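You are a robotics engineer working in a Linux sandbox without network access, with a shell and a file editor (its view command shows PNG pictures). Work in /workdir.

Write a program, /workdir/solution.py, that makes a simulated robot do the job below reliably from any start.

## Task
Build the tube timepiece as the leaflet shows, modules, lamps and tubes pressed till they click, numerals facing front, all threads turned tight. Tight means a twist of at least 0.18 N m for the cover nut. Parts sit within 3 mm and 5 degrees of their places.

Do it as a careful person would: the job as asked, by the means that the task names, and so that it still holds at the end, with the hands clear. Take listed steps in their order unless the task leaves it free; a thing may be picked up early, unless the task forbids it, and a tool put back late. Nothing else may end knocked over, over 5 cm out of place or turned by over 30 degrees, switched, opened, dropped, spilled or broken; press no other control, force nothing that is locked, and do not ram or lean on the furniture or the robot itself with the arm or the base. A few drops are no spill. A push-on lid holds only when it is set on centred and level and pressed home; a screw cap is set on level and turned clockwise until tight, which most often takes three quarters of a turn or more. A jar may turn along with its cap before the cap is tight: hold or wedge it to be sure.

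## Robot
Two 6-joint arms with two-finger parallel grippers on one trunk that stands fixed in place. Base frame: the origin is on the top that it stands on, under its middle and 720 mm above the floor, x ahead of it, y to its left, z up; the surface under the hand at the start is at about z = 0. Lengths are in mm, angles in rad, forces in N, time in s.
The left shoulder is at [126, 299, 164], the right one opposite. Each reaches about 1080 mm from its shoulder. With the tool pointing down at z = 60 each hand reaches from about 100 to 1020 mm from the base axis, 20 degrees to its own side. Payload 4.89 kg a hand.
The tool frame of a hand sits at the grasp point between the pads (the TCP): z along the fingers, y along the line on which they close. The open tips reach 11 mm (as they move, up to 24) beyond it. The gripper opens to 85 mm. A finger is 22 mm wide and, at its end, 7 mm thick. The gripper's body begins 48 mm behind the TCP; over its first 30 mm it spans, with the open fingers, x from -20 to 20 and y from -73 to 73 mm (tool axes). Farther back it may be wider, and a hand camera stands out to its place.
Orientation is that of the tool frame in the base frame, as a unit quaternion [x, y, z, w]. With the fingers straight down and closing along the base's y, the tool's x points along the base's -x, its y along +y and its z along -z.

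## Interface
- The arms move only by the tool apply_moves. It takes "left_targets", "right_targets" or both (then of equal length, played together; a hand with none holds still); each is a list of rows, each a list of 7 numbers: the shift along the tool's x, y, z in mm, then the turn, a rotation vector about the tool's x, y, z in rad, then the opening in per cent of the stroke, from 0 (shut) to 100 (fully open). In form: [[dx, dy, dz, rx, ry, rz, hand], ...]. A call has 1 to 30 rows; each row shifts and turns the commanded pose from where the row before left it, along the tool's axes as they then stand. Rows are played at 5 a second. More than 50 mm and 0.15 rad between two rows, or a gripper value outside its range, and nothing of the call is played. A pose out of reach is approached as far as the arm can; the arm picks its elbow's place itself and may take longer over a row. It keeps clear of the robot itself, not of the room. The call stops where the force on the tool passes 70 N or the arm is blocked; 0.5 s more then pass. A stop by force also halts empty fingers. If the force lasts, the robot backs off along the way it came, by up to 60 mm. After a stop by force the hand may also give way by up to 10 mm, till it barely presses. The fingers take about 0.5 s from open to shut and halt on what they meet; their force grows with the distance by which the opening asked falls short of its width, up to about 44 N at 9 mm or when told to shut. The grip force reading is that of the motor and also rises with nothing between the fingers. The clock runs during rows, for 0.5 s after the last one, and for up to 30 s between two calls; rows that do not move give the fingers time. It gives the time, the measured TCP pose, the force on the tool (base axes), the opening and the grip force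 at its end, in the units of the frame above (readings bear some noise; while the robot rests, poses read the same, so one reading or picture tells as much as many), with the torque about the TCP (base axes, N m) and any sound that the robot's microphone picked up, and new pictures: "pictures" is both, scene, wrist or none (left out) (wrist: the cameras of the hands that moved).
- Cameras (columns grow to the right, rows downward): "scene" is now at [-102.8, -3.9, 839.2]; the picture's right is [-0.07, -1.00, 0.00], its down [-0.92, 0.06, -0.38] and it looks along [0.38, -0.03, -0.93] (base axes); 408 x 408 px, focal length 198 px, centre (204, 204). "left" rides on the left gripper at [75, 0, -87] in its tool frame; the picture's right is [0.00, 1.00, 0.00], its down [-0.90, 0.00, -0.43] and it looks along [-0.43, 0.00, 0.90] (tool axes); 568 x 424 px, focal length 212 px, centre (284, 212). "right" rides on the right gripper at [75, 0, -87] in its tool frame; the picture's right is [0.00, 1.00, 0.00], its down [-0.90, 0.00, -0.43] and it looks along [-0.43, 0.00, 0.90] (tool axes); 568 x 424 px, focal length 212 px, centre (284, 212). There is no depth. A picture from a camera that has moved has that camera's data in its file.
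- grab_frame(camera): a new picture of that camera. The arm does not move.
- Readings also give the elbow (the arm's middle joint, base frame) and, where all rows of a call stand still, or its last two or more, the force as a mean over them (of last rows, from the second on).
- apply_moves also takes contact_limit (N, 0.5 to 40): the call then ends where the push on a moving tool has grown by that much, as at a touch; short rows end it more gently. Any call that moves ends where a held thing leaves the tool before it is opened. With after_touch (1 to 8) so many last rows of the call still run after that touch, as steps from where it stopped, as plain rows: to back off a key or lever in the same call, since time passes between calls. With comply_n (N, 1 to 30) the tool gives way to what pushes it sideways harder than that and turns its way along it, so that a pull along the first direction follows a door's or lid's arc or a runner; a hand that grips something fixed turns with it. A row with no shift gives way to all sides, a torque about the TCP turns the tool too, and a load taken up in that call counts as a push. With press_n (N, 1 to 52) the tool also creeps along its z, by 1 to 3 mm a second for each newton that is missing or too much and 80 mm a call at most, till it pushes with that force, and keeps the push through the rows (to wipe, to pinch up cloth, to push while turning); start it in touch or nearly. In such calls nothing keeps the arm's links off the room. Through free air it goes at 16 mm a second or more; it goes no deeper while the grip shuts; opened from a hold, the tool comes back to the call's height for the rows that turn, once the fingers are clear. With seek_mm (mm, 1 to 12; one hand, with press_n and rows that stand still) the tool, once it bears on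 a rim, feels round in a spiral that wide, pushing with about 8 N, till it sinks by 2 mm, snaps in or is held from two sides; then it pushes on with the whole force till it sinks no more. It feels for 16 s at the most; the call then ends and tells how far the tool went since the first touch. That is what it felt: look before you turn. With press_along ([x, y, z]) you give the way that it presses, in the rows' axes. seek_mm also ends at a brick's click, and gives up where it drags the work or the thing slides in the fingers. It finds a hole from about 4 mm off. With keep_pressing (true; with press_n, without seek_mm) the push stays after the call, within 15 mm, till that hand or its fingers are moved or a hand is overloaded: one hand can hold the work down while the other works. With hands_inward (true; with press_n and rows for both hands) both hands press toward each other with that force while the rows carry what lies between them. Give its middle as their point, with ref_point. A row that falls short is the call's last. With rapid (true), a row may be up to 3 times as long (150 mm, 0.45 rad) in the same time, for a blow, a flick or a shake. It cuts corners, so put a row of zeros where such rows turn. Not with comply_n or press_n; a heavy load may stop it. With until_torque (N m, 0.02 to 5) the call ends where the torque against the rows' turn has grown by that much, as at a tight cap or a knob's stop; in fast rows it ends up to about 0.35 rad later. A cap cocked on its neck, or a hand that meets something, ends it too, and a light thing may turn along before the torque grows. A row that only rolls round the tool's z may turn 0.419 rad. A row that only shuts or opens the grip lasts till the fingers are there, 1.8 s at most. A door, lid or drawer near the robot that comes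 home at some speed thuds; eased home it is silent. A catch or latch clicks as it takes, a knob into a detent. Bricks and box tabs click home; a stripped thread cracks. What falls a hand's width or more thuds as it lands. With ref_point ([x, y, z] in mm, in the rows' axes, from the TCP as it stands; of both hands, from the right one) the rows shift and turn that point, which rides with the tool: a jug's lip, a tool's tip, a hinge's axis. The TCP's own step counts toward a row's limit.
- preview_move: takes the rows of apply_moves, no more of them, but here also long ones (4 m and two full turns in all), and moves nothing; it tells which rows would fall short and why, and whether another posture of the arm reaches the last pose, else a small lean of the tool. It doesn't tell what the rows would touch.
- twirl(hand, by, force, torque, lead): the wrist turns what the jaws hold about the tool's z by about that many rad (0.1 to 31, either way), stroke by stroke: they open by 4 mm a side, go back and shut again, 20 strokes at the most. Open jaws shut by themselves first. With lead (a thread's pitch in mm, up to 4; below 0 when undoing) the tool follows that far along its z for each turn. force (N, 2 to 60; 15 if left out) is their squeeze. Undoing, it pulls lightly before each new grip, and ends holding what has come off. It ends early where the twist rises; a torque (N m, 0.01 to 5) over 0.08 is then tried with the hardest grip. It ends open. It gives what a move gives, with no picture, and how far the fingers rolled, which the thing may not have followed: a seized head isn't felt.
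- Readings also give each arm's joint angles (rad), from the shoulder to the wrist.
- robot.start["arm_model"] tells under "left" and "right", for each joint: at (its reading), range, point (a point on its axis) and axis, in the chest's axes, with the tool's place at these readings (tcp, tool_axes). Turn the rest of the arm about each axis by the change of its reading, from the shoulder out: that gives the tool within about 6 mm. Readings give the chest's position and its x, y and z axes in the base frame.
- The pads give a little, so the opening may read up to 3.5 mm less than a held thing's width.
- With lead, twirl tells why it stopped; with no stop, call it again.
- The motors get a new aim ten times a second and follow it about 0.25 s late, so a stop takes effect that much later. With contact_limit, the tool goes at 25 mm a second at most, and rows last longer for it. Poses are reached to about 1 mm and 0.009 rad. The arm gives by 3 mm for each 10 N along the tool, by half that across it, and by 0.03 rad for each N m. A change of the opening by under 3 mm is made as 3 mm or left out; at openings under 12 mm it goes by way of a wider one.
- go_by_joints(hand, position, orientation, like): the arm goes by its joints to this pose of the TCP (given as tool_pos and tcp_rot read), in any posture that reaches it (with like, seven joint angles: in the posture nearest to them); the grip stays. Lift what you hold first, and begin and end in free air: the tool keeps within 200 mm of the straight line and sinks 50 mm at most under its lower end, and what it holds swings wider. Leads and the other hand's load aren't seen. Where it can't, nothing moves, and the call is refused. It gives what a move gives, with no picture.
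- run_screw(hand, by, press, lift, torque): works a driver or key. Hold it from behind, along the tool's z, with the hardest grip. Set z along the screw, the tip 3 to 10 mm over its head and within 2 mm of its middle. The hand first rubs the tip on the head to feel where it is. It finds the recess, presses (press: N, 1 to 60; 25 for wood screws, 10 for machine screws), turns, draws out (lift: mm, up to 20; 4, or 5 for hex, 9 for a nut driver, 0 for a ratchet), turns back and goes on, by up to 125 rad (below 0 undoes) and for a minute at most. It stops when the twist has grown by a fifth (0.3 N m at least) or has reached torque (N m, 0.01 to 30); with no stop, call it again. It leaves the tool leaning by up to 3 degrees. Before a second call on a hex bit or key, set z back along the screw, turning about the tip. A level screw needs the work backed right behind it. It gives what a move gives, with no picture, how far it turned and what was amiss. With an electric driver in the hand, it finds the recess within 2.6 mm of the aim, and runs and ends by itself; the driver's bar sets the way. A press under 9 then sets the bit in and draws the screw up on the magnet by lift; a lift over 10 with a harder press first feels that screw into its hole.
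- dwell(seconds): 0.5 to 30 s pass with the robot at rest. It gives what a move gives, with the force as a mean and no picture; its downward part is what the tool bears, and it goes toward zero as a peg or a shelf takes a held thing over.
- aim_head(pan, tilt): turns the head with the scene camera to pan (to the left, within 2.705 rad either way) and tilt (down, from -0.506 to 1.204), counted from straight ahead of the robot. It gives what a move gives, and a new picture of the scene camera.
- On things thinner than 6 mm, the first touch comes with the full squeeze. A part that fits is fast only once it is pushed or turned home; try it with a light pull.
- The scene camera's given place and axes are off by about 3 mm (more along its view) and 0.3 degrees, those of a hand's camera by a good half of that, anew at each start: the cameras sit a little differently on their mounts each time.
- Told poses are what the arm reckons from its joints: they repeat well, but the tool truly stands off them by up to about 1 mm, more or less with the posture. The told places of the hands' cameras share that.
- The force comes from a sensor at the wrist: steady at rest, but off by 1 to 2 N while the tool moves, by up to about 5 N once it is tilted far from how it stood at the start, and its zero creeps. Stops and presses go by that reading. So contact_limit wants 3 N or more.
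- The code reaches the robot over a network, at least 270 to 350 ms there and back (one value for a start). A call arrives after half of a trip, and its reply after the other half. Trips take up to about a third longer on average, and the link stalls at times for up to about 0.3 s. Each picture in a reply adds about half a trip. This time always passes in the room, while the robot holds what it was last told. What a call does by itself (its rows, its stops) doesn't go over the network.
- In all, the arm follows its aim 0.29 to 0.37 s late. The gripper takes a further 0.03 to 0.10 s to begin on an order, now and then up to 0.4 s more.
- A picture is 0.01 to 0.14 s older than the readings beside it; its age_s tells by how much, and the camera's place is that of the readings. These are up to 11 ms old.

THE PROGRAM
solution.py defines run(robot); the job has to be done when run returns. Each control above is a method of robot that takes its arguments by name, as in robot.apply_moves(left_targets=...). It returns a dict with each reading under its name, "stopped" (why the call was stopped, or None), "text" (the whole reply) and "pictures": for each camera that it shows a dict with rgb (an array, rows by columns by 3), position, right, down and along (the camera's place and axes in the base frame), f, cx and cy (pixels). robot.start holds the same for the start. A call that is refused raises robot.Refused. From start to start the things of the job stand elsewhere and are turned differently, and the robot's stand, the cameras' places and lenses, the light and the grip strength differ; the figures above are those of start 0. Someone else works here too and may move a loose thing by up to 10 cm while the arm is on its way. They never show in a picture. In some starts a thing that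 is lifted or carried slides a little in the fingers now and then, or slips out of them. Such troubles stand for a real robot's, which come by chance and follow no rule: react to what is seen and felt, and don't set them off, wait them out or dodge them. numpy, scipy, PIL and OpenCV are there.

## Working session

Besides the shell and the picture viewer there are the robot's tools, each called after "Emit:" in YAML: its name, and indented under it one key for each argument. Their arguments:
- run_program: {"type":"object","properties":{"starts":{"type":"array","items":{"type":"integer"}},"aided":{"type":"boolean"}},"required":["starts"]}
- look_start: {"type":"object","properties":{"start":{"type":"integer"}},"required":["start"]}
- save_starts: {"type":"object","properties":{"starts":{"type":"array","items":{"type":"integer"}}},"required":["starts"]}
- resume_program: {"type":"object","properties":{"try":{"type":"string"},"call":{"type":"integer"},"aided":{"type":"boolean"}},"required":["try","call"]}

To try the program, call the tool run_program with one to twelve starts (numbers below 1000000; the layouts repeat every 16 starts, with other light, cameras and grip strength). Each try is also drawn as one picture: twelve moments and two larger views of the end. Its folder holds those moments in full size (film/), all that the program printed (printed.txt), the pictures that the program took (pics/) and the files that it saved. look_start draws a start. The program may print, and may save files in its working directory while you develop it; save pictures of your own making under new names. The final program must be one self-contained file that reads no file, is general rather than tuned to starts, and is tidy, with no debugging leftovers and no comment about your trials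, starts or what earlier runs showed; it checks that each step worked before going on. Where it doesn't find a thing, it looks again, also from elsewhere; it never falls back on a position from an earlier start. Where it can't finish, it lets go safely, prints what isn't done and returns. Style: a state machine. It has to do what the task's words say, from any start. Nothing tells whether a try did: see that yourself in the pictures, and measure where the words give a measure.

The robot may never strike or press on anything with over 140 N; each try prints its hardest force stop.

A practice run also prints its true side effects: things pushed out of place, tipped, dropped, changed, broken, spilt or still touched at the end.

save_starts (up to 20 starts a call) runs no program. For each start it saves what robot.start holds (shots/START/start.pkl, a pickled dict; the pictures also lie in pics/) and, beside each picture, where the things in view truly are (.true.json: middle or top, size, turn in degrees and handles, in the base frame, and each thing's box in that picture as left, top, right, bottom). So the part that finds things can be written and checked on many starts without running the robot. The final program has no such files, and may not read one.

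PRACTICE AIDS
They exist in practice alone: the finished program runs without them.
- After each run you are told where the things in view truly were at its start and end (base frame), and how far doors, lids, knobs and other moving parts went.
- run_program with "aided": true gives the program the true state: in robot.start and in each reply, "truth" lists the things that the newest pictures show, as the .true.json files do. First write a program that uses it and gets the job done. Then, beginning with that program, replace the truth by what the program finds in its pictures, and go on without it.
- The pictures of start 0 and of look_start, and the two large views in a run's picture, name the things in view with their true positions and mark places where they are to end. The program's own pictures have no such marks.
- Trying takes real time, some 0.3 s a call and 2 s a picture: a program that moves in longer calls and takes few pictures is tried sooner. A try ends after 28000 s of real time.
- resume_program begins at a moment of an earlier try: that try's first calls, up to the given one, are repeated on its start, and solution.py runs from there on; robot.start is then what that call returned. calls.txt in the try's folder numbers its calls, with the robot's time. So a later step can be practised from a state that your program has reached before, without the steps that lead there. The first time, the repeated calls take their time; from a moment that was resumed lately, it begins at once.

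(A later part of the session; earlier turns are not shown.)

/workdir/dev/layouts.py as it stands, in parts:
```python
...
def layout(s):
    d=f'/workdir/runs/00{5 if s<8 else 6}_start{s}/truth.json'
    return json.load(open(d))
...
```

View /workdir/view/a.png

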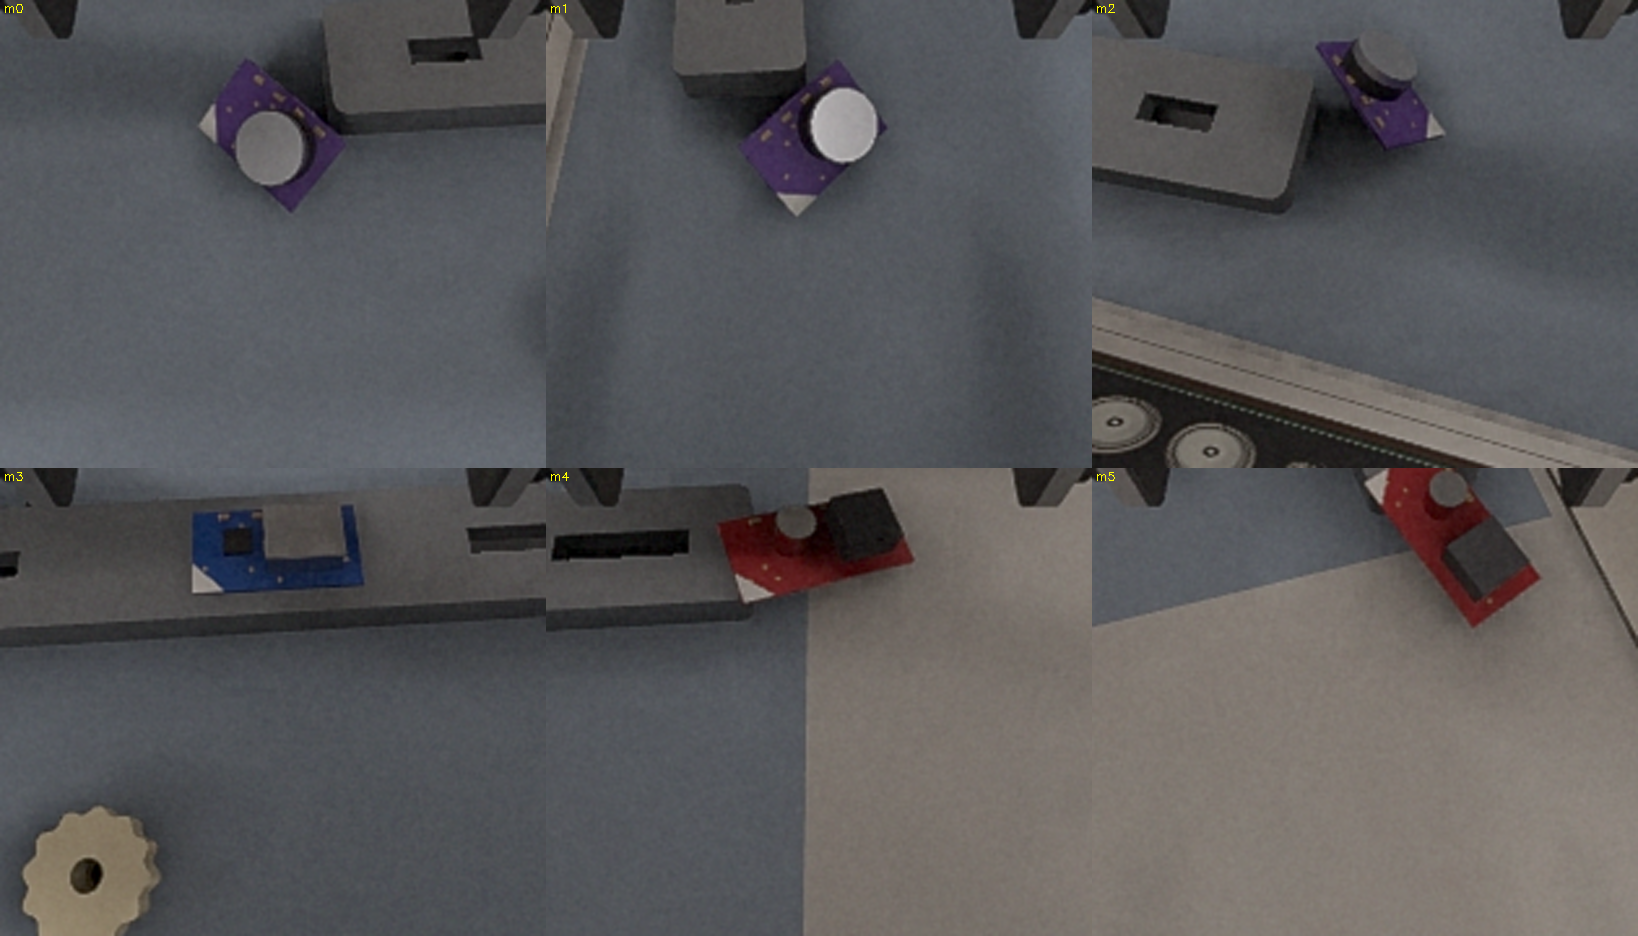

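```bash
cd /workdir && ls -la . dev runs && cat dev/base.py dev/kin0.py dev/geo.py dev/show.py dev/layouts.py
```

```text
.:
total 40
drwxr-xr-x  8 agent agent 4096 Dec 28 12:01 .
drwxr-xr-x 22 root  root  4096 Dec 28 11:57 ..
drwxr-xr-x  2 agent agent 4096 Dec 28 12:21 dev
drwxr-xr-x  2 agent agent 4096 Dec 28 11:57 pics
drwxr-xr-x 27 agent agent 4096 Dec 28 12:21 runs
drwxr-xr-x 18 agent agent 4096 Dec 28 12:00 shots
-rw-r--r--  1 agent agent 4349 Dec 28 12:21 solution.py
drwxr-xr-x  3 agent agent 4096 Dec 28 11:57 start0
drwxr-xr-x  2 agent agent 4096 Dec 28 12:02 view

dev:
total 68
drwxr-xr-x 2 agent agent 4096 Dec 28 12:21 .
drwxr-xr-x 8 agent agent 4096 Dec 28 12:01 ..
-rw-r--r-- 1 agent agent 2102 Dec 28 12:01 base.py
-rw-r--r-- 1 agent agent  758 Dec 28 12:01 e1.py
-rw-r--r-- 1 agent agent 1317 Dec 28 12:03 e2.py
-rw-r--r-- 1 agent agent 1037 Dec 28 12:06 e3.py
-rw-r--r-- 1 agent agent 1364 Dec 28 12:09 e4.py
-rw-r--r-- 1 agent agent 2147 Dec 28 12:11 e5.py
-rw-r--r-- 1 agent agent 1813 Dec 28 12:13 e6.py
-rw-r--r-- 1 agent agent 1743 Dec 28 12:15 e7.py
-rw-r--r-- 1 agent agent  500 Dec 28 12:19 e8.py
-rw-r--r-- 1 agent agent  973 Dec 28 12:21 e9.py
-rw-r--r-- 1 agent agent 1295 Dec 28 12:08 geo.py
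-rw-r--r-- 1 agent agent 1424 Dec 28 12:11 kin0.py
-rw-r--r-- 1 agent agent 2011 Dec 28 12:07 layouts.py
-rw-r--r-- 1 agent agent 2024 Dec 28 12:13 prevfit.py
-rw-r--r-- 1 agent agent 1336 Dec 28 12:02 show.py

runs:
total 108
drwxr-xr-x 27 agent agent 4096 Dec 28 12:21 .
drwxr-xr-x  8 agent agent 4096 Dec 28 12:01 ..
drwxr-xr-x  3 agent agent 4096 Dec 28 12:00 002_start1
drwxr-xr-x  4 agent agent 4096 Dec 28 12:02 003_start0
drwxr-xr-x  4 agent agent 4096 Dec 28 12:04 004_start0
drwxr-xr-x  4 agent agent 4096 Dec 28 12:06 005_start0
drwxr-xr-x  4 agent agent 4096 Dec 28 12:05 005_start1
drwxr-xr-x  4 agent agent 4096 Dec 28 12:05 005_start2
drwxr-xr-x  4 agent agent 4096 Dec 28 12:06 005_start3
drwxr-xr-x  4 agent agent 4096 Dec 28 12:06 005_start4
drwxr-xr-x  4 agent agent 4096 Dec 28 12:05 005_start5
drwxr-xr-x  4 agent agent 4096 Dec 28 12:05 005_start6
drwxr-xr-x  4 agent agent 4096 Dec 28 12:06 005_start7
drwxr-xr-x  4 agent agent 4096 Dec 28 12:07 006_start10
drwxr-xr-x  4 agent agent 4096 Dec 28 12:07 006_start11
drwxr-xr-x  4 agent agent 4096 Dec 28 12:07 006_start12
drwxr-xr-x  4 agent agent 4096 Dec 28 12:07 006_start13
drwxr-xr-x  4 agent agent 4096 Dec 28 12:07 006_start14
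drwxr-xr-x  4 agent agent 4096 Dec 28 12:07 006_start15
drwxr-xr-x  4 agent agent 4096 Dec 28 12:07 006_start8
drwxr-xr-x  4 agent agent 4096 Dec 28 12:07 006_start9
drwxr-xr-x  4 agent agent 4096 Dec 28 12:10 007_start0
drwxr-xr-x  4 agent agent 4096 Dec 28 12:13 008_start0
drwxr-xr-x  4 agent agent 4096 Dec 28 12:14 009_start9
drwxr-xr-x  4 agent agent 4096 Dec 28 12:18 010_start0
drwxr-xr-x  4 agent agent 4096 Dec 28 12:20 011_start0
drwxr-xr-x  4 agent agent 4096 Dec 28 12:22 012_start8
import numpy as np, pickle, os
from scipy.spatial.transform import Rotation as Rot

def down(yaw):
    """Fingers straight down; yaw=0: tool x along -x, y along +y."""
    return Rot.from_euler('z', yaw).as_matrix() @ np.diag([-1., 1., -1.])

CAM_P = np.array([75., 0, -87.])
CAM_R = np.array([[0, -0.903, -0.43], [1, 0, 0], [0, -0.43, 0.903]])

class Bot:
    def __init__(s, robot):
        s.r = robot; s.last = robot.start; s.grip = {h: min(100, robot.start[h+'_finger_gap']/0.85) for h in ('left','right')}
        s.n = 0
    def pose(s, h):
        return np.array(s.last[h+'_tool_pos'], float), Rot.from_quat(s.last[h+'_tcp_rot']).as_matrix()
    def rows(s, h, p, R, g=None, step=45, astep=0.14):
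        p0, R0 = s.pose(h)
        if g is not None: s.grip[h] = g
        rv = Rot.from_matrix(R0.T @ R).as_rotvec()
        n = int(max(1, np.ceil(np.linalg.norm(p-p0)/step), np.ceil(np.linalg.norm(rv)/astep)))
        out = []; Rk = R0
        for k in range(n):
            out.append([*(Rk.T @ (p-p0)/n), *(rv/n), s.grip[h]])
            Rk = Rk @ Rot.from_rotvec(rv/n).as_matrix()
        return [[float(x) for x in r] for r in out]
    def move(s, h, p, R=None, g=None, step=45, astep=0.14, **kw):
        if R is None: R = s.pose(h)[1]
        rows = s.rows(h, np.array(p, float), R, g, step, astep)
        for i in range(0, len(rows), 30):
            s.last = s.r.apply_moves(**{h+'_targets': rows[i:i+30]}, **kw)
            if s.last['stopped']: print('stopped', s.last['stopped']); break
        e = s.pose(h)[0]-p
        print(h, 'at', s.pose(h)[0], 'err', np.round(e,1), 'f', s.last[h+'_ft_force'], 'gap', s.last[h+'_finger_gap'], 'J', s.last[h+'_joint angles'])
        return s.last
    def look(s, h, name=None):
        rep = s.r.grab_frame(camera=h)
        pic = rep['pictures'][h]
        if name:
            pickle.dump(dict(pic=pic, rep={k:v for k,v in rep.items() if k!='pictures'}), open(name+'.pkl','wb'))
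        return pic
    def cam_to(s, h, target, dist, R):
        p = np.array(target,float) - R @ (CAM_R[:,2]*dist) - R @ CAM_P
        return s.move(h, p, R)
import numpy as np
SIDE={'right':1.,'left':-1.}
BASE=np.array([60.,-420.,164.])
Z=np.array([0,0,1.])
def mir(h): return np.diag([1,SIDE[h],1.])
def chain(h,q):
    q0,q1,_,q3,q4,q5,q6=q
    hd=np.array([np.cos(q0),np.sin(q0),0]); n=np.array([-hd[1],hd[0],0])
    d=lambda a:np.sin(a)*hd+np.cos(a)*Z
    S=BASE+138*n; E=S+425*d(q1)-131*n; W1=E+392*d(q1+q3); W2=W1+127*n
    te=q1+q3-q4+np.pi/2; e=d(te); W3=W2+100*e
    tz=d(te+np.pi/2)*np.sin(q5)+n*np.cos(q5)
    tx=-e*np.cos(q6)+np.cross(tz,-e)*np.sin(q6)
    M=mir(h)
    R=M@np.column_stack([tx,np.cross(tz,tx),tz])@M
    return dict(B=M@BASE,S=M@S,E=M@E,W1=M@W1,W2=M@W2,W3=M@W3,n=M@n,e=M@e,u=M@d(q1),f=M@d(q1+q3),R=R,p=M@(W3+242*tz))
def ik(h,p,R,flip=False):
    M=mir(h); p=M@p; R=M@R@M
    tz=R[:,2]; w=p-242*tz-BASE; r=np.hypot(w[0],w[1])
    if r<135: return None
    q0=np.arctan2(w[1],w[0])-np.arcsin(134/r)
    hd=np.array([np.cos(q0),np.sin(q0),0]); n=np.array([-hd[1],hd[0],0])
    q5=np.arccos(np.clip(tz@n,-1,1))*(-1 if flip else 1)
    a=(tz-n*np.cos(q5))/np.sin(q5)
    te=np.arctan2(a@hd,a[2])-np.pi/2
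    e=np.sin(te)*hd+np.cos(te)*Z
    w1=w-100*e; x,z=w1@hd,w1[2]
    c=(x*x+z*z-425**2-392**2)/(2*425*392)
    if abs(c)>1: return None
    q3=np.arccos(c); q1=np.arctan2(x,z)-np.arctan2(392*np.sin(q3),425+392*c)
    q4=(q1+q3+np.pi/2-te+1.3)%(2*np.pi)-1.3
    q6=np.arctan2(R[:,0]@np.cross(tz,-e),R[:,0]@-e)
    return np.array([q0,q1,0,q3,q4,q5,q6])
import numpy as np,cv2,pickle
def L(p): return pickle.load(open(p,'rb'))['pic']
def camR(pic):
    R=np.column_stack([pic['right'],pic['down'],pic['along']]); U,_,V=np.linalg.svd(R); return U@V
def proj(pic,P):
    q=(np.asarray(P,float)-pic['position'])@camR(pic)
    return np.stack([pic['cx']+pic['f']*q[...,0]/q[...,2],pic['cy']+pic['f']*q[...,1]/q[...,2]],-1)
def ortho(pic,o,yaw,z,ur,vr,k=4,grid=10,off=0.5,g=0.8):
    a=np.radians(yaw); u=np.array([np.cos(a),np.sin(a),0]); v=np.array([-u[1],u[0],0])
    us=np.arange(ur[0],ur[1],1/k)+.5/k; vs=np.arange(vr[1],vr[0],-1/k)-.5/k
    P=np.array([o[0],o[1],z])+us[None,:,None]*u+vs[:,None,None]*v
    px=(proj(pic,P)-off).astype(np.float32)
    im=cv2.remap(pic['rgb'],px[...,0],px[...,1],cv2.INTER_CUBIC)
    im=(255*(im/255.)**g).astype(np.uint8)
    if grid:
        for x in range(int(np.ceil(ur[0]/grid))*grid,int(ur[1]),grid):
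            X=int((x-ur[0])*k); im[::4,X]=(255,255,0); cv2.putText(im,str(x),(X+1,10),0,0.3,(255,255,0))
        for y in range(int(np.ceil(vr[0]/grid))*grid,int(vr[1]),grid):
            Y=min(int((vr[1]-y)*k),im.shape[0]-1); im[Y,::4]=(255,255,0); cv2.putText(im,str(y),(0,Y-1),0,0.3,(255,255,0))
    return im
def save(name,im): cv2.imwrite('/workdir/view/'+name+'.png',np.ascontiguousarray(im[...,::-1]))
import sys,pickle,numpy as np,cv2
from PIL import Image
def load(p):
    if p.endswith('.pkl'):
        return pickle.load(open(p,'rb'))['pic']['rgb']
    return np.array(Image.open(p).convert('RGB'))
if __name__=='__main__':
    import argparse
    a=argparse.ArgumentParser(); a.add_argument('out'); a.add_argument('files',nargs='+'); a.add_argument('-s',type=float,default=1); a.add_argument('-c',type=int,default=2); a.add_argument('-r',action='store_true'); a.add_argument('--crop',default=None); a.add_argument('-g',type=float,default=1)
    a=a.parse_args()
    ims=[]
    for f in a.files:
        im=load(f)
        if a.crop:
            x0,y0,x1,y1=map(int,a.crop.split(',')); im=im[y0:y1,x0:x1]
        if a.r: im=im[::-1,::-1]
        if a.g!=1: im=(255*(im/255.)**a.g).astype(np.uint8)
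        im=cv2.resize(np.ascontiguousarray(im),None,fx=a.s,fy=a.s,interpolation=cv2.INTER_CUBIC)
        cv2.putText(im,f.split('/')[-1][:-4],(3,12),0,0.4,(255,255,0),1)
        ims.append(im)
    H=max(i.shape[0] for i in ims); W=max(i.shape[1] for i in ims)
    ims=[np.pad(i,((0,H-i.shape[0]),(0,W-i.shape[1]),(0,0))) for i in ims]
    c=min(a.c,len(ims))
    while len(ims)%c: ims.append(np.zeros_like(ims[0]))
    Image.fromarray(np.vstack([np.hstack(ims[i:i+c]) for i in range(0,len(ims),c)])).save('/workdir/view/'+a.out+'.png')
import json,glob,numpy as np,cv2
def layout(s):
    d=f'/workdir/runs/00{5 if s<8 else 6}_start{s}/truth.json'
    return json.load(open(d))
COL={'clock plinth':(0,140,0),'cover spacer':(0,160,220),'cover nut':(120,160,160),'digit tube':(90,90,90),'dot lamp':(0,100,255),'supply module':(0,0,220),'controller module':(220,60,0),'timekeeper module':(200,0,160),'clock cover':(0,0,0),'leaflet':(180,180,180)}
if __name__=='__main__':
    ims=[]
    k=0.27
    for s in range(16):
        im=np.full((220,440,3),255,np.uint8)
        P=lambda x,y:(int((950-y)*k),int((660-x)*k))
        for b in ((60,420),(60,-420)):
            cv2.circle(im,P(*b),int(75*k),(200,150,100),-1); cv2.circle(im,P(*b),int(230*k),(200,200,200),1); cv2.circle(im,P(*b),int(915*k),(200,200,255),1)
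        cv2.circle(im,P(0,0),int(40*k),(50,50,50),-1)
        for t in layout(s):
            c=np.array(t['centre'][:2]); a=np.radians(t['yaw']); u=np.array([np.cos(a),np.sin(a)]); v=np.array([-u[1],u[0]])
            L,W=t['size'][:2]
            if t['tilt']>60: L,W=t['size'][0],t['size'][2]
            pts=np.array([P(*(c+u*i*L/2+v*j*W/2)) for i,j in((1,1),(1,-1),(-1,-1),(-1,1))])
            col=COL.get(t['name'],(220,220,150))
            if t['name'] in COL and t['name']!='leaflet': cv2.fillPoly(im,[pts],col)
            else: cv2.polylines(im,[pts],True,col)
            if t['name']=='clock plinth': cv2.line(im,P(*(c-v*35+u*120)),P(*(c-v*35-u*120)),(255,255,255),1)
            if t['tilt']: print(s,t['name'],t['centre'],t['yaw'],t['tilt'])
        n={k_:sum(t['name']==k_ for t in layout(s)) for k_ in COL}
        if [n['cover spacer'],n['cover nut'],n['digit tube'],n['dot lamp']]!=[2,2,6,2]: print(s,n)
        cv2.putText(im,str(s),(5,15),0,0.5,(0,0,0),1); cv2.rectangle(im,(0,0),(439,219),(0,0,0))
        ims.append(im)
    cv2.imwrite('/workdir/view/a.png',np.vstack([np.hstack(ims[i:i+4]) for i in range(0,16,4)]))
    S={}
    for s in range(16):
        for t in layout(s): S[t['name']]=t['size']
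    print(S)
```

```bash
cd /workdir && cat dev/prevfit.py; cat shots/0/*.true.json | head -c 5000; ls shots/0 shots/0/pics
```

```text
import sys; sys.path.insert(0,'dev')
from kin0 import *
import json,re
def segd(a,b,c,d):
    t=np.linspace(0,1,60)[:,None]; P=a+(b-a)*t
    u=d-c; s=np.clip((P-c)@u/max(u@u,1e-9),0,1)[:,None]
    return np.linalg.norm(P-c-s*u,axis=1).min()
def caps(h,q):
    c=chain(h,q); n=c['n']; R=c['R']; tz=R[:,2]; p=c['p']
    return dict(base=(c['B']-Z*164,c['B']-Z*100,75),sh=(c['B']-Z*100,c['B']+Z*20,60),u0=(c['S']-100*n,c['S']+20*n,60),u1=(c['S'],c['S']+400*c['u'],50),
      f0=(c['E']+20*n,c['E']+140*n,55),f1=(c['E']+10*c['f'],c['E']+390*c['f'],38),w1=(c['W1']-20*n,c['W1']+120*n,40),w2=(c['W2']-20*c['e'],c['W3'],40),w3=(c['W3']-20*tz,c['W3']+60*tz,40),
      g=(c['W3']+100*tz,p-85*tz,40),fing=(p+R@[0,-50,-50],p+R@[0,50,-50],23),fl=(p+R@[0,-50,-50],p+R@[0,-46,0],11),fr=(p+R@[0,50,-50],p+R@[0,46,0],11),cam=(p+R@[80,-10,-100],p+R@[80,10,-100],20))
D=json.load(open('runs/008_start0/prev.json'))
for d in D:
    m=re.search(r'\(row (\d+): (.*?); short by ([\d.]+) mm and ([\d.]+)',d['text'])
    if not m: print(d['tag'],d['text'][:100]); continue
    k=int(m[1]); a=np.array(d['P'][k-1][0]); b=np.array(d['P'][k][0]); R=np.array(d['P'][k][1])
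    p=b+(a-b)/np.linalg.norm(a-b)*float(m[3])
    q=ik('right',p,R,d['tag']=='own1')
    if q is None: print(d['tag'],p,m[2],'noik'); continue
    A=caps('right',q); B=caps('left',d['ql']); res=[]
    names=list(A)
    for i,x in enumerate(names):
        for y in names[:i]:
            if (y in('base','sh','u0') and x in names[5:]) or (y=='u1' and x in names[6:]) or (y in ('f0','f1') and x in names[8:]):
                res.append((segd(*A[x][:2],*A[y][:2])-A[x][2]-A[y][2],x+'-'+y))
        for y in B: res.append((segd(*A[x][:2],*B[y][:2])-A[x][2]-B[y][2],x+'-L'+y))
        res.append((segd(*A[x][:2],Z*0,Z*40)-A[x][2]-45,x+'-foot'))
        res.append((segd(*A[x][:2],np.array([-60,0,100.]),np.array([-130,0,800.]))-A[x][2]-20,x+'-mast'))
    res.sort()
    print(d['tag'],k,p.round().astype(int),m[2][-16:],m[4],q[[0,1,3,4,6]].round(2),[(int(v),n) for v,n in res[:2]])
shots/0:
pics
start.pkl

shots/0/pics:
000_left.json
000_left.png
000_left.true.json
000_right.json
000_right.png
000_right.true.json
000_scene.json
000_scene.png
000_scene.true.jsoncat: 'shots/0/*.true.json': No such file or directory
```

```bash
cd /workdir && python -c "
from dev.layouts import layout
for t in layout(0): print(t)
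"; python dev/layouts.py >/dev/null; ls runs/004_start0 runs/003_start0
```

```text
{'name': 'clock plinth', 'centre': [188.0, 87.0, 26.0], 'size': [272.0, 90.0, 52.0], 'yaw': -124.0, 'tilt': 0, 'foot_top_z': [0.0, 52.0]}
{'name': 'cover spacer', 'centre': [312.0, -278.0, 6.0], 'size': [13.0, 13.0, 12.0], 'yaw': 169.0, 'tilt': 0, 'foot_top_z': [0.0, 12.0]}
{'name': 'clock cover', 'centre': [374.0, 40.0, 14.0], 'size': [262.0, 38.0, 4.0], 'yaw': -92.0, 'tilt': 0, 'foot_top_z': [12.0, 16.0]}
{'name': 'controller module', 'centre': [405.0, -255.0, 16.0], 'size': [44.0, 24.0, 17.0], 'yaw': -92.0, 'tilt': 0, 'foot_top_z': [7.0, 24.0]}
{'name': 'timekeeper module', 'centre': [408.0, -178.0, 16.0], 'size': [36.0, 24.0, 17.0], 'yaw': -92.0, 'tilt': 0, 'foot_top_z': [7.0, 24.0]}
{'name': 'cover nut', 'centre': [310.0, -215.0, 8.0], 'size': [26.0, 26.0, 15.0], 'yaw': 75.0, 'tilt': 0, 'foot_top_z': [0.0, 15.0]}
{'name': 'digit tube', 'centre': [307.0, 423.0, 39.0], 'size': [19.0, 19.0, 64.0], 'yaw': -91.0, 'tilt': 0, 'foot_top_z': [7.0, 71.0]}
{'name': 'digit tube', 'centre': [359.0, 422.0, 39.0], 'size': [19.0, 19.0, 64.0], 'yaw': -56.0, 'tilt': 0, 'foot_top_z': [7.0, 71.0]}
{'name': 'digit tube', 'centre': [306.0, 373.0, 39.0], 'size': [19.0, 19.0, 64.0], 'yaw': -111.0, 'tilt': 0, 'foot_top_z': [7.0, 71.0]}
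{'name': 'digit tube', 'centre': [358.0, 372.0, 39.0], 'size': [19.0, 19.0, 64.0], 'yaw': -81.0, 'tilt': 0, 'foot_top_z': [7.0, 71.0]}
{'name': 'digit tube', 'centre': [305.0, 323.0, 39.0], 'size': [19.0, 19.0, 64.0], 'yaw': -131.0, 'tilt': 0, 'foot_top_z': [7.0, 71.0]}
{'name': 'digit tube', 'centre': [357.0, 322.0, 39.0], 'size': [19.0, 19.0, 64.0], 'yaw': -76.0, 'tilt': 0, 'foot_top_z': [7.0, 71.0]}
{'name': 'dot lamp', 'centre': [304.0, 273.0, 29.0], 'size': [12.0, 12.0, 43.0], 'yaw': -91.0, 'tilt': 0, 'foot_top_z': [7.0, 50.0]}
{'name': 'dot lamp', 'centre': [356.0, 272.0, 29.0], 'size': [12.0, 12.0, 43.0], 'yaw': -91.0, 'tilt': 0, 'foot_top_z': [7.0, 50.0]}
{'name': 'leaflet', 'centre': [539.0, -50.0, 133.0], 'size': [420.0, 193.0, 265.0], 'yaw': -90.0, 'tilt': 0, 'foot_top_z': [0.0, 265.0]}
{'name': 'cover rest', 'centre': [374.0, 40.0, 6.0], 'size': [184.0, 50.0, 12.0], 'yaw': -92.0, 'tilt': 0, 'foot_top_z': [0.0, 12.0]}
{'name': 'cover spacer', 'centre': [289.0, -324.0, 6.0], 'size': [13.0, 13.0, 12.0], 'yaw': -17.0, 'tilt': 0, 'foot_top_z': [0.0, 12.0]}
{'name': 'supply module', 'centre': [257.0, -478.0, 10.0], 'size': [50.0, 24.0, 19.0], 'yaw': 91.0, 'tilt': 0, 'foot_top_z': [0.0, 19.0]}
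{'name': 'cover nut', 'centre': [242.0, -156.0, 8.0], 'size': [26.0, 26.0, 15.0], 'yaw': -41.0, 'tilt': 0, 'foot_top_z': [0.0, 15.0]}
runs/003_start0:
calls.txt
film
film.png
leaf0.pkl
leaf1.pkl
leaf2.pkl
leaf3.pkl
leaf4.pkl
leaf5.pkl
leaf_all.pkl
pics
pl0.pkl
printed.txt
solution.py

runs/004_start0:
calls.txt
cover.pkl
film
film.png
mods.pkl
nut.pkl
pics
pl0.pkl
pl1.pkl
pl2.pkl
printed.txt
solution.py
sup.pkl
tubes.pkl
tubes2.pkl
tubes3.pkl
```

View /workdir/start0/pics/000_scene.png

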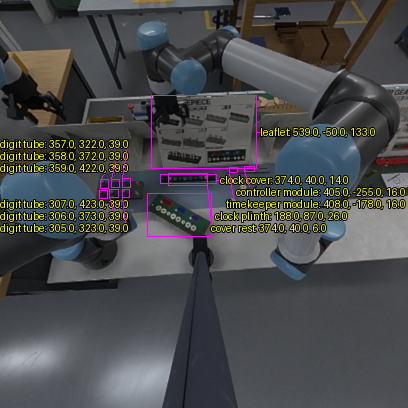

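View /workdir/view/a.png

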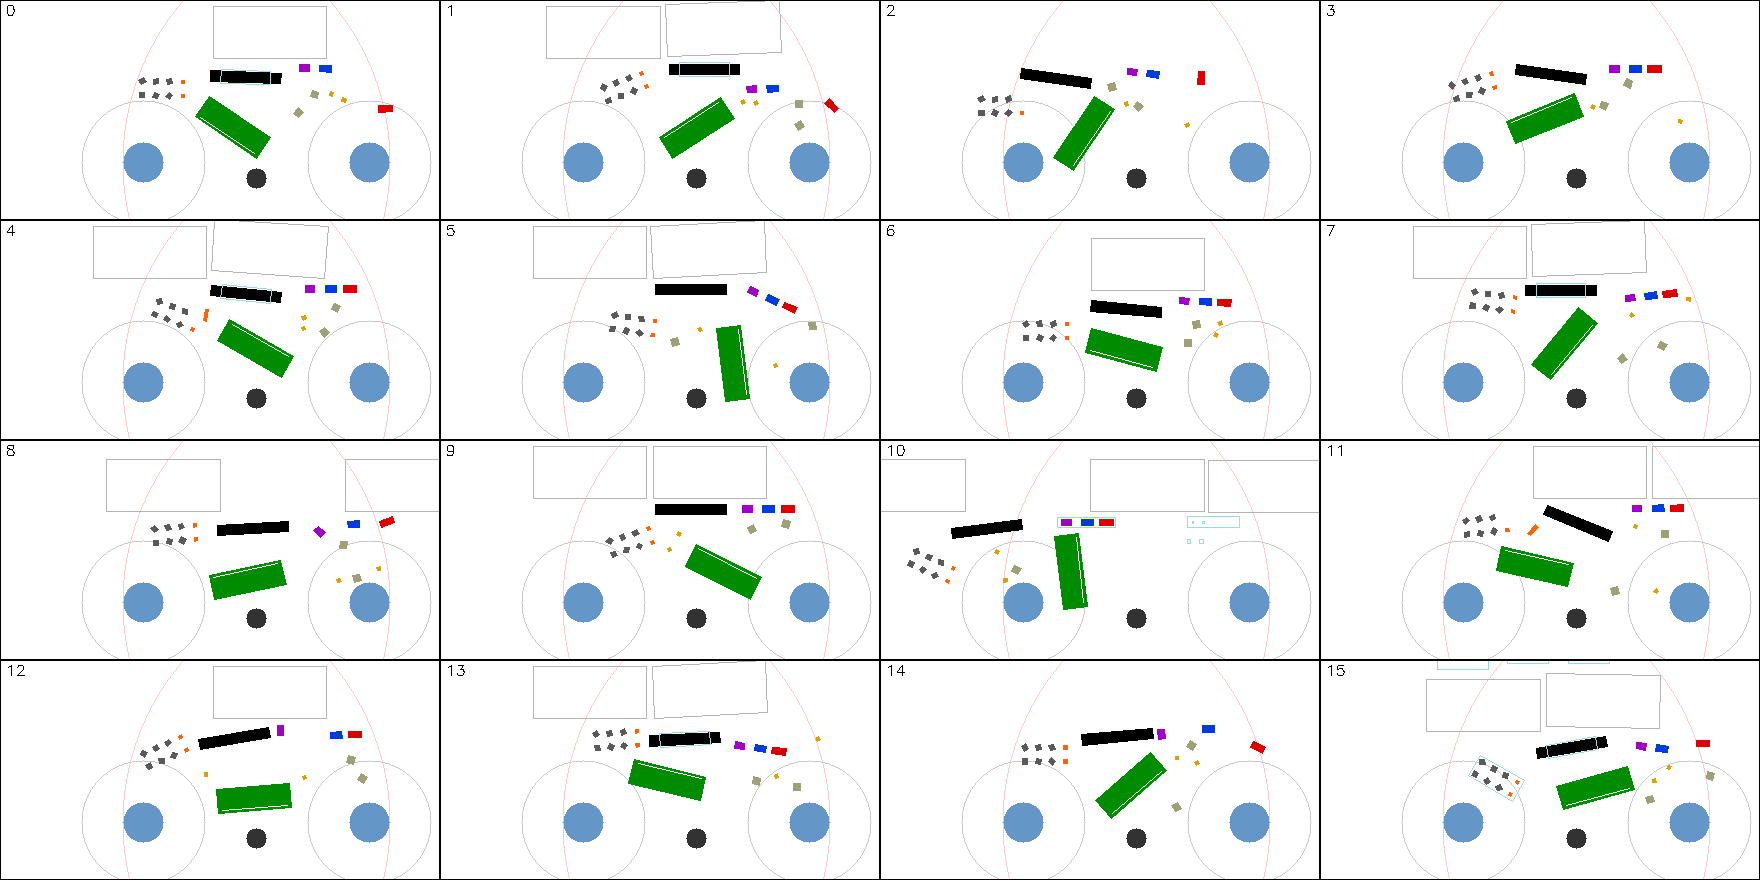

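```bash
cd /workdir && python dev/show.py b runs/004_start0/{pl0,pl1,nut,mods,tubes,cover}.pkl -c 3 -r -g 0.8 && python dev/show.py c runs/003_start0/leaf_all.pkl -s 2.2 -r
```

```text
(no output)
```

View /workdir/view/b.png

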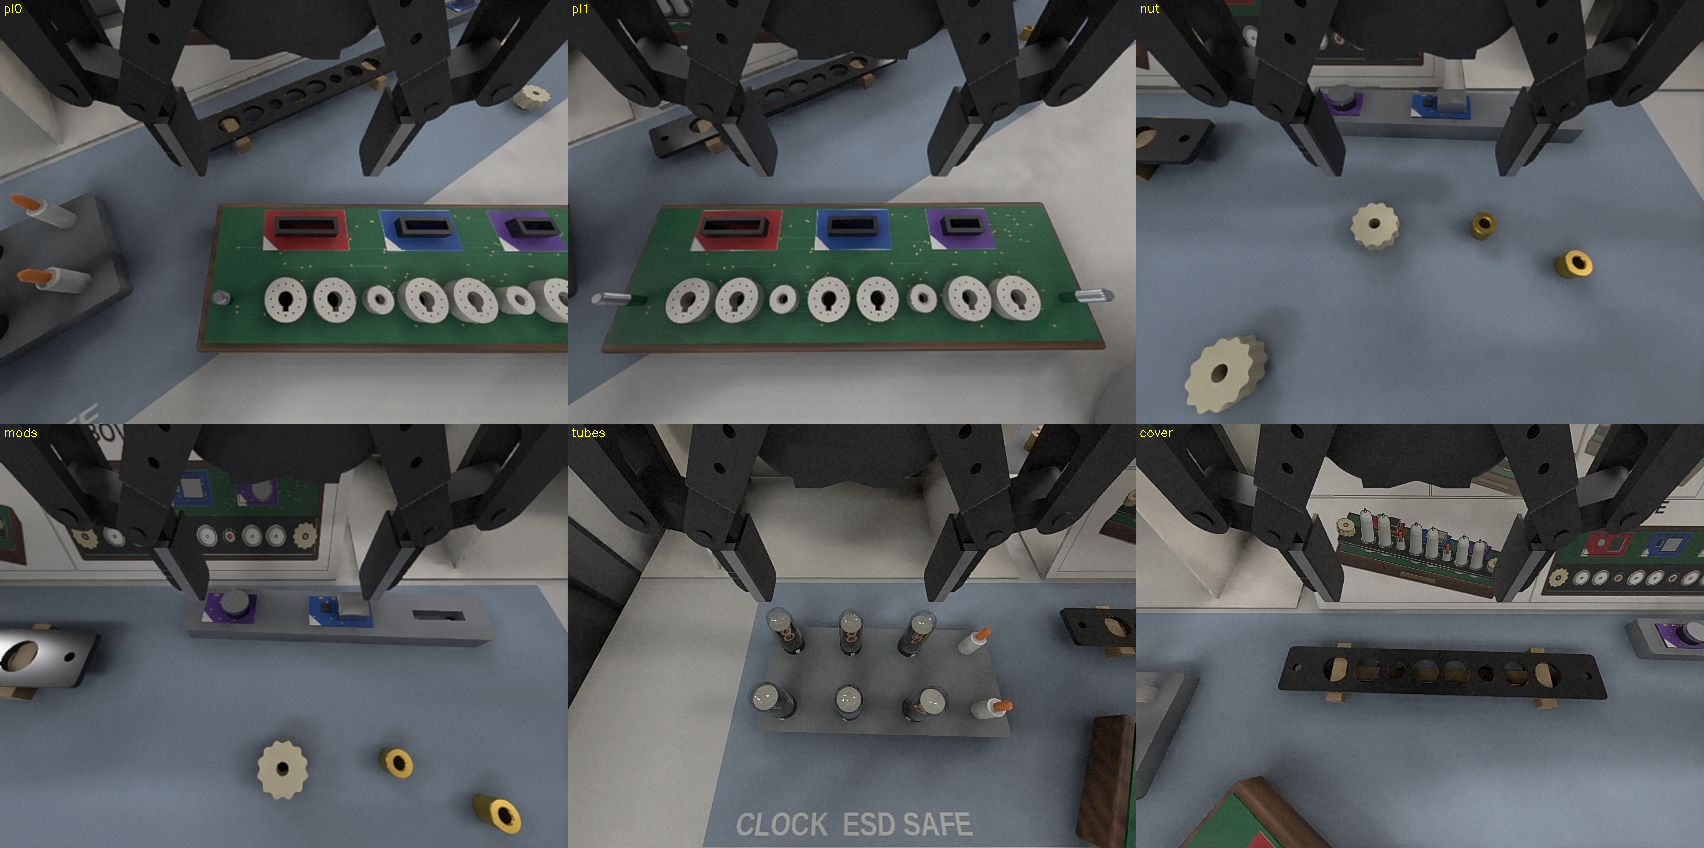

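```bash
cd /workdir && python dev/show.py b runs/012_start8/m{0,1,2,3,4,5}.pkl runs/004_start0/{sup,mods}.pkl -c 4 -r -g 0.7 --crop 144,110,424,320 -s 1.6
```

```text
(no output)
```

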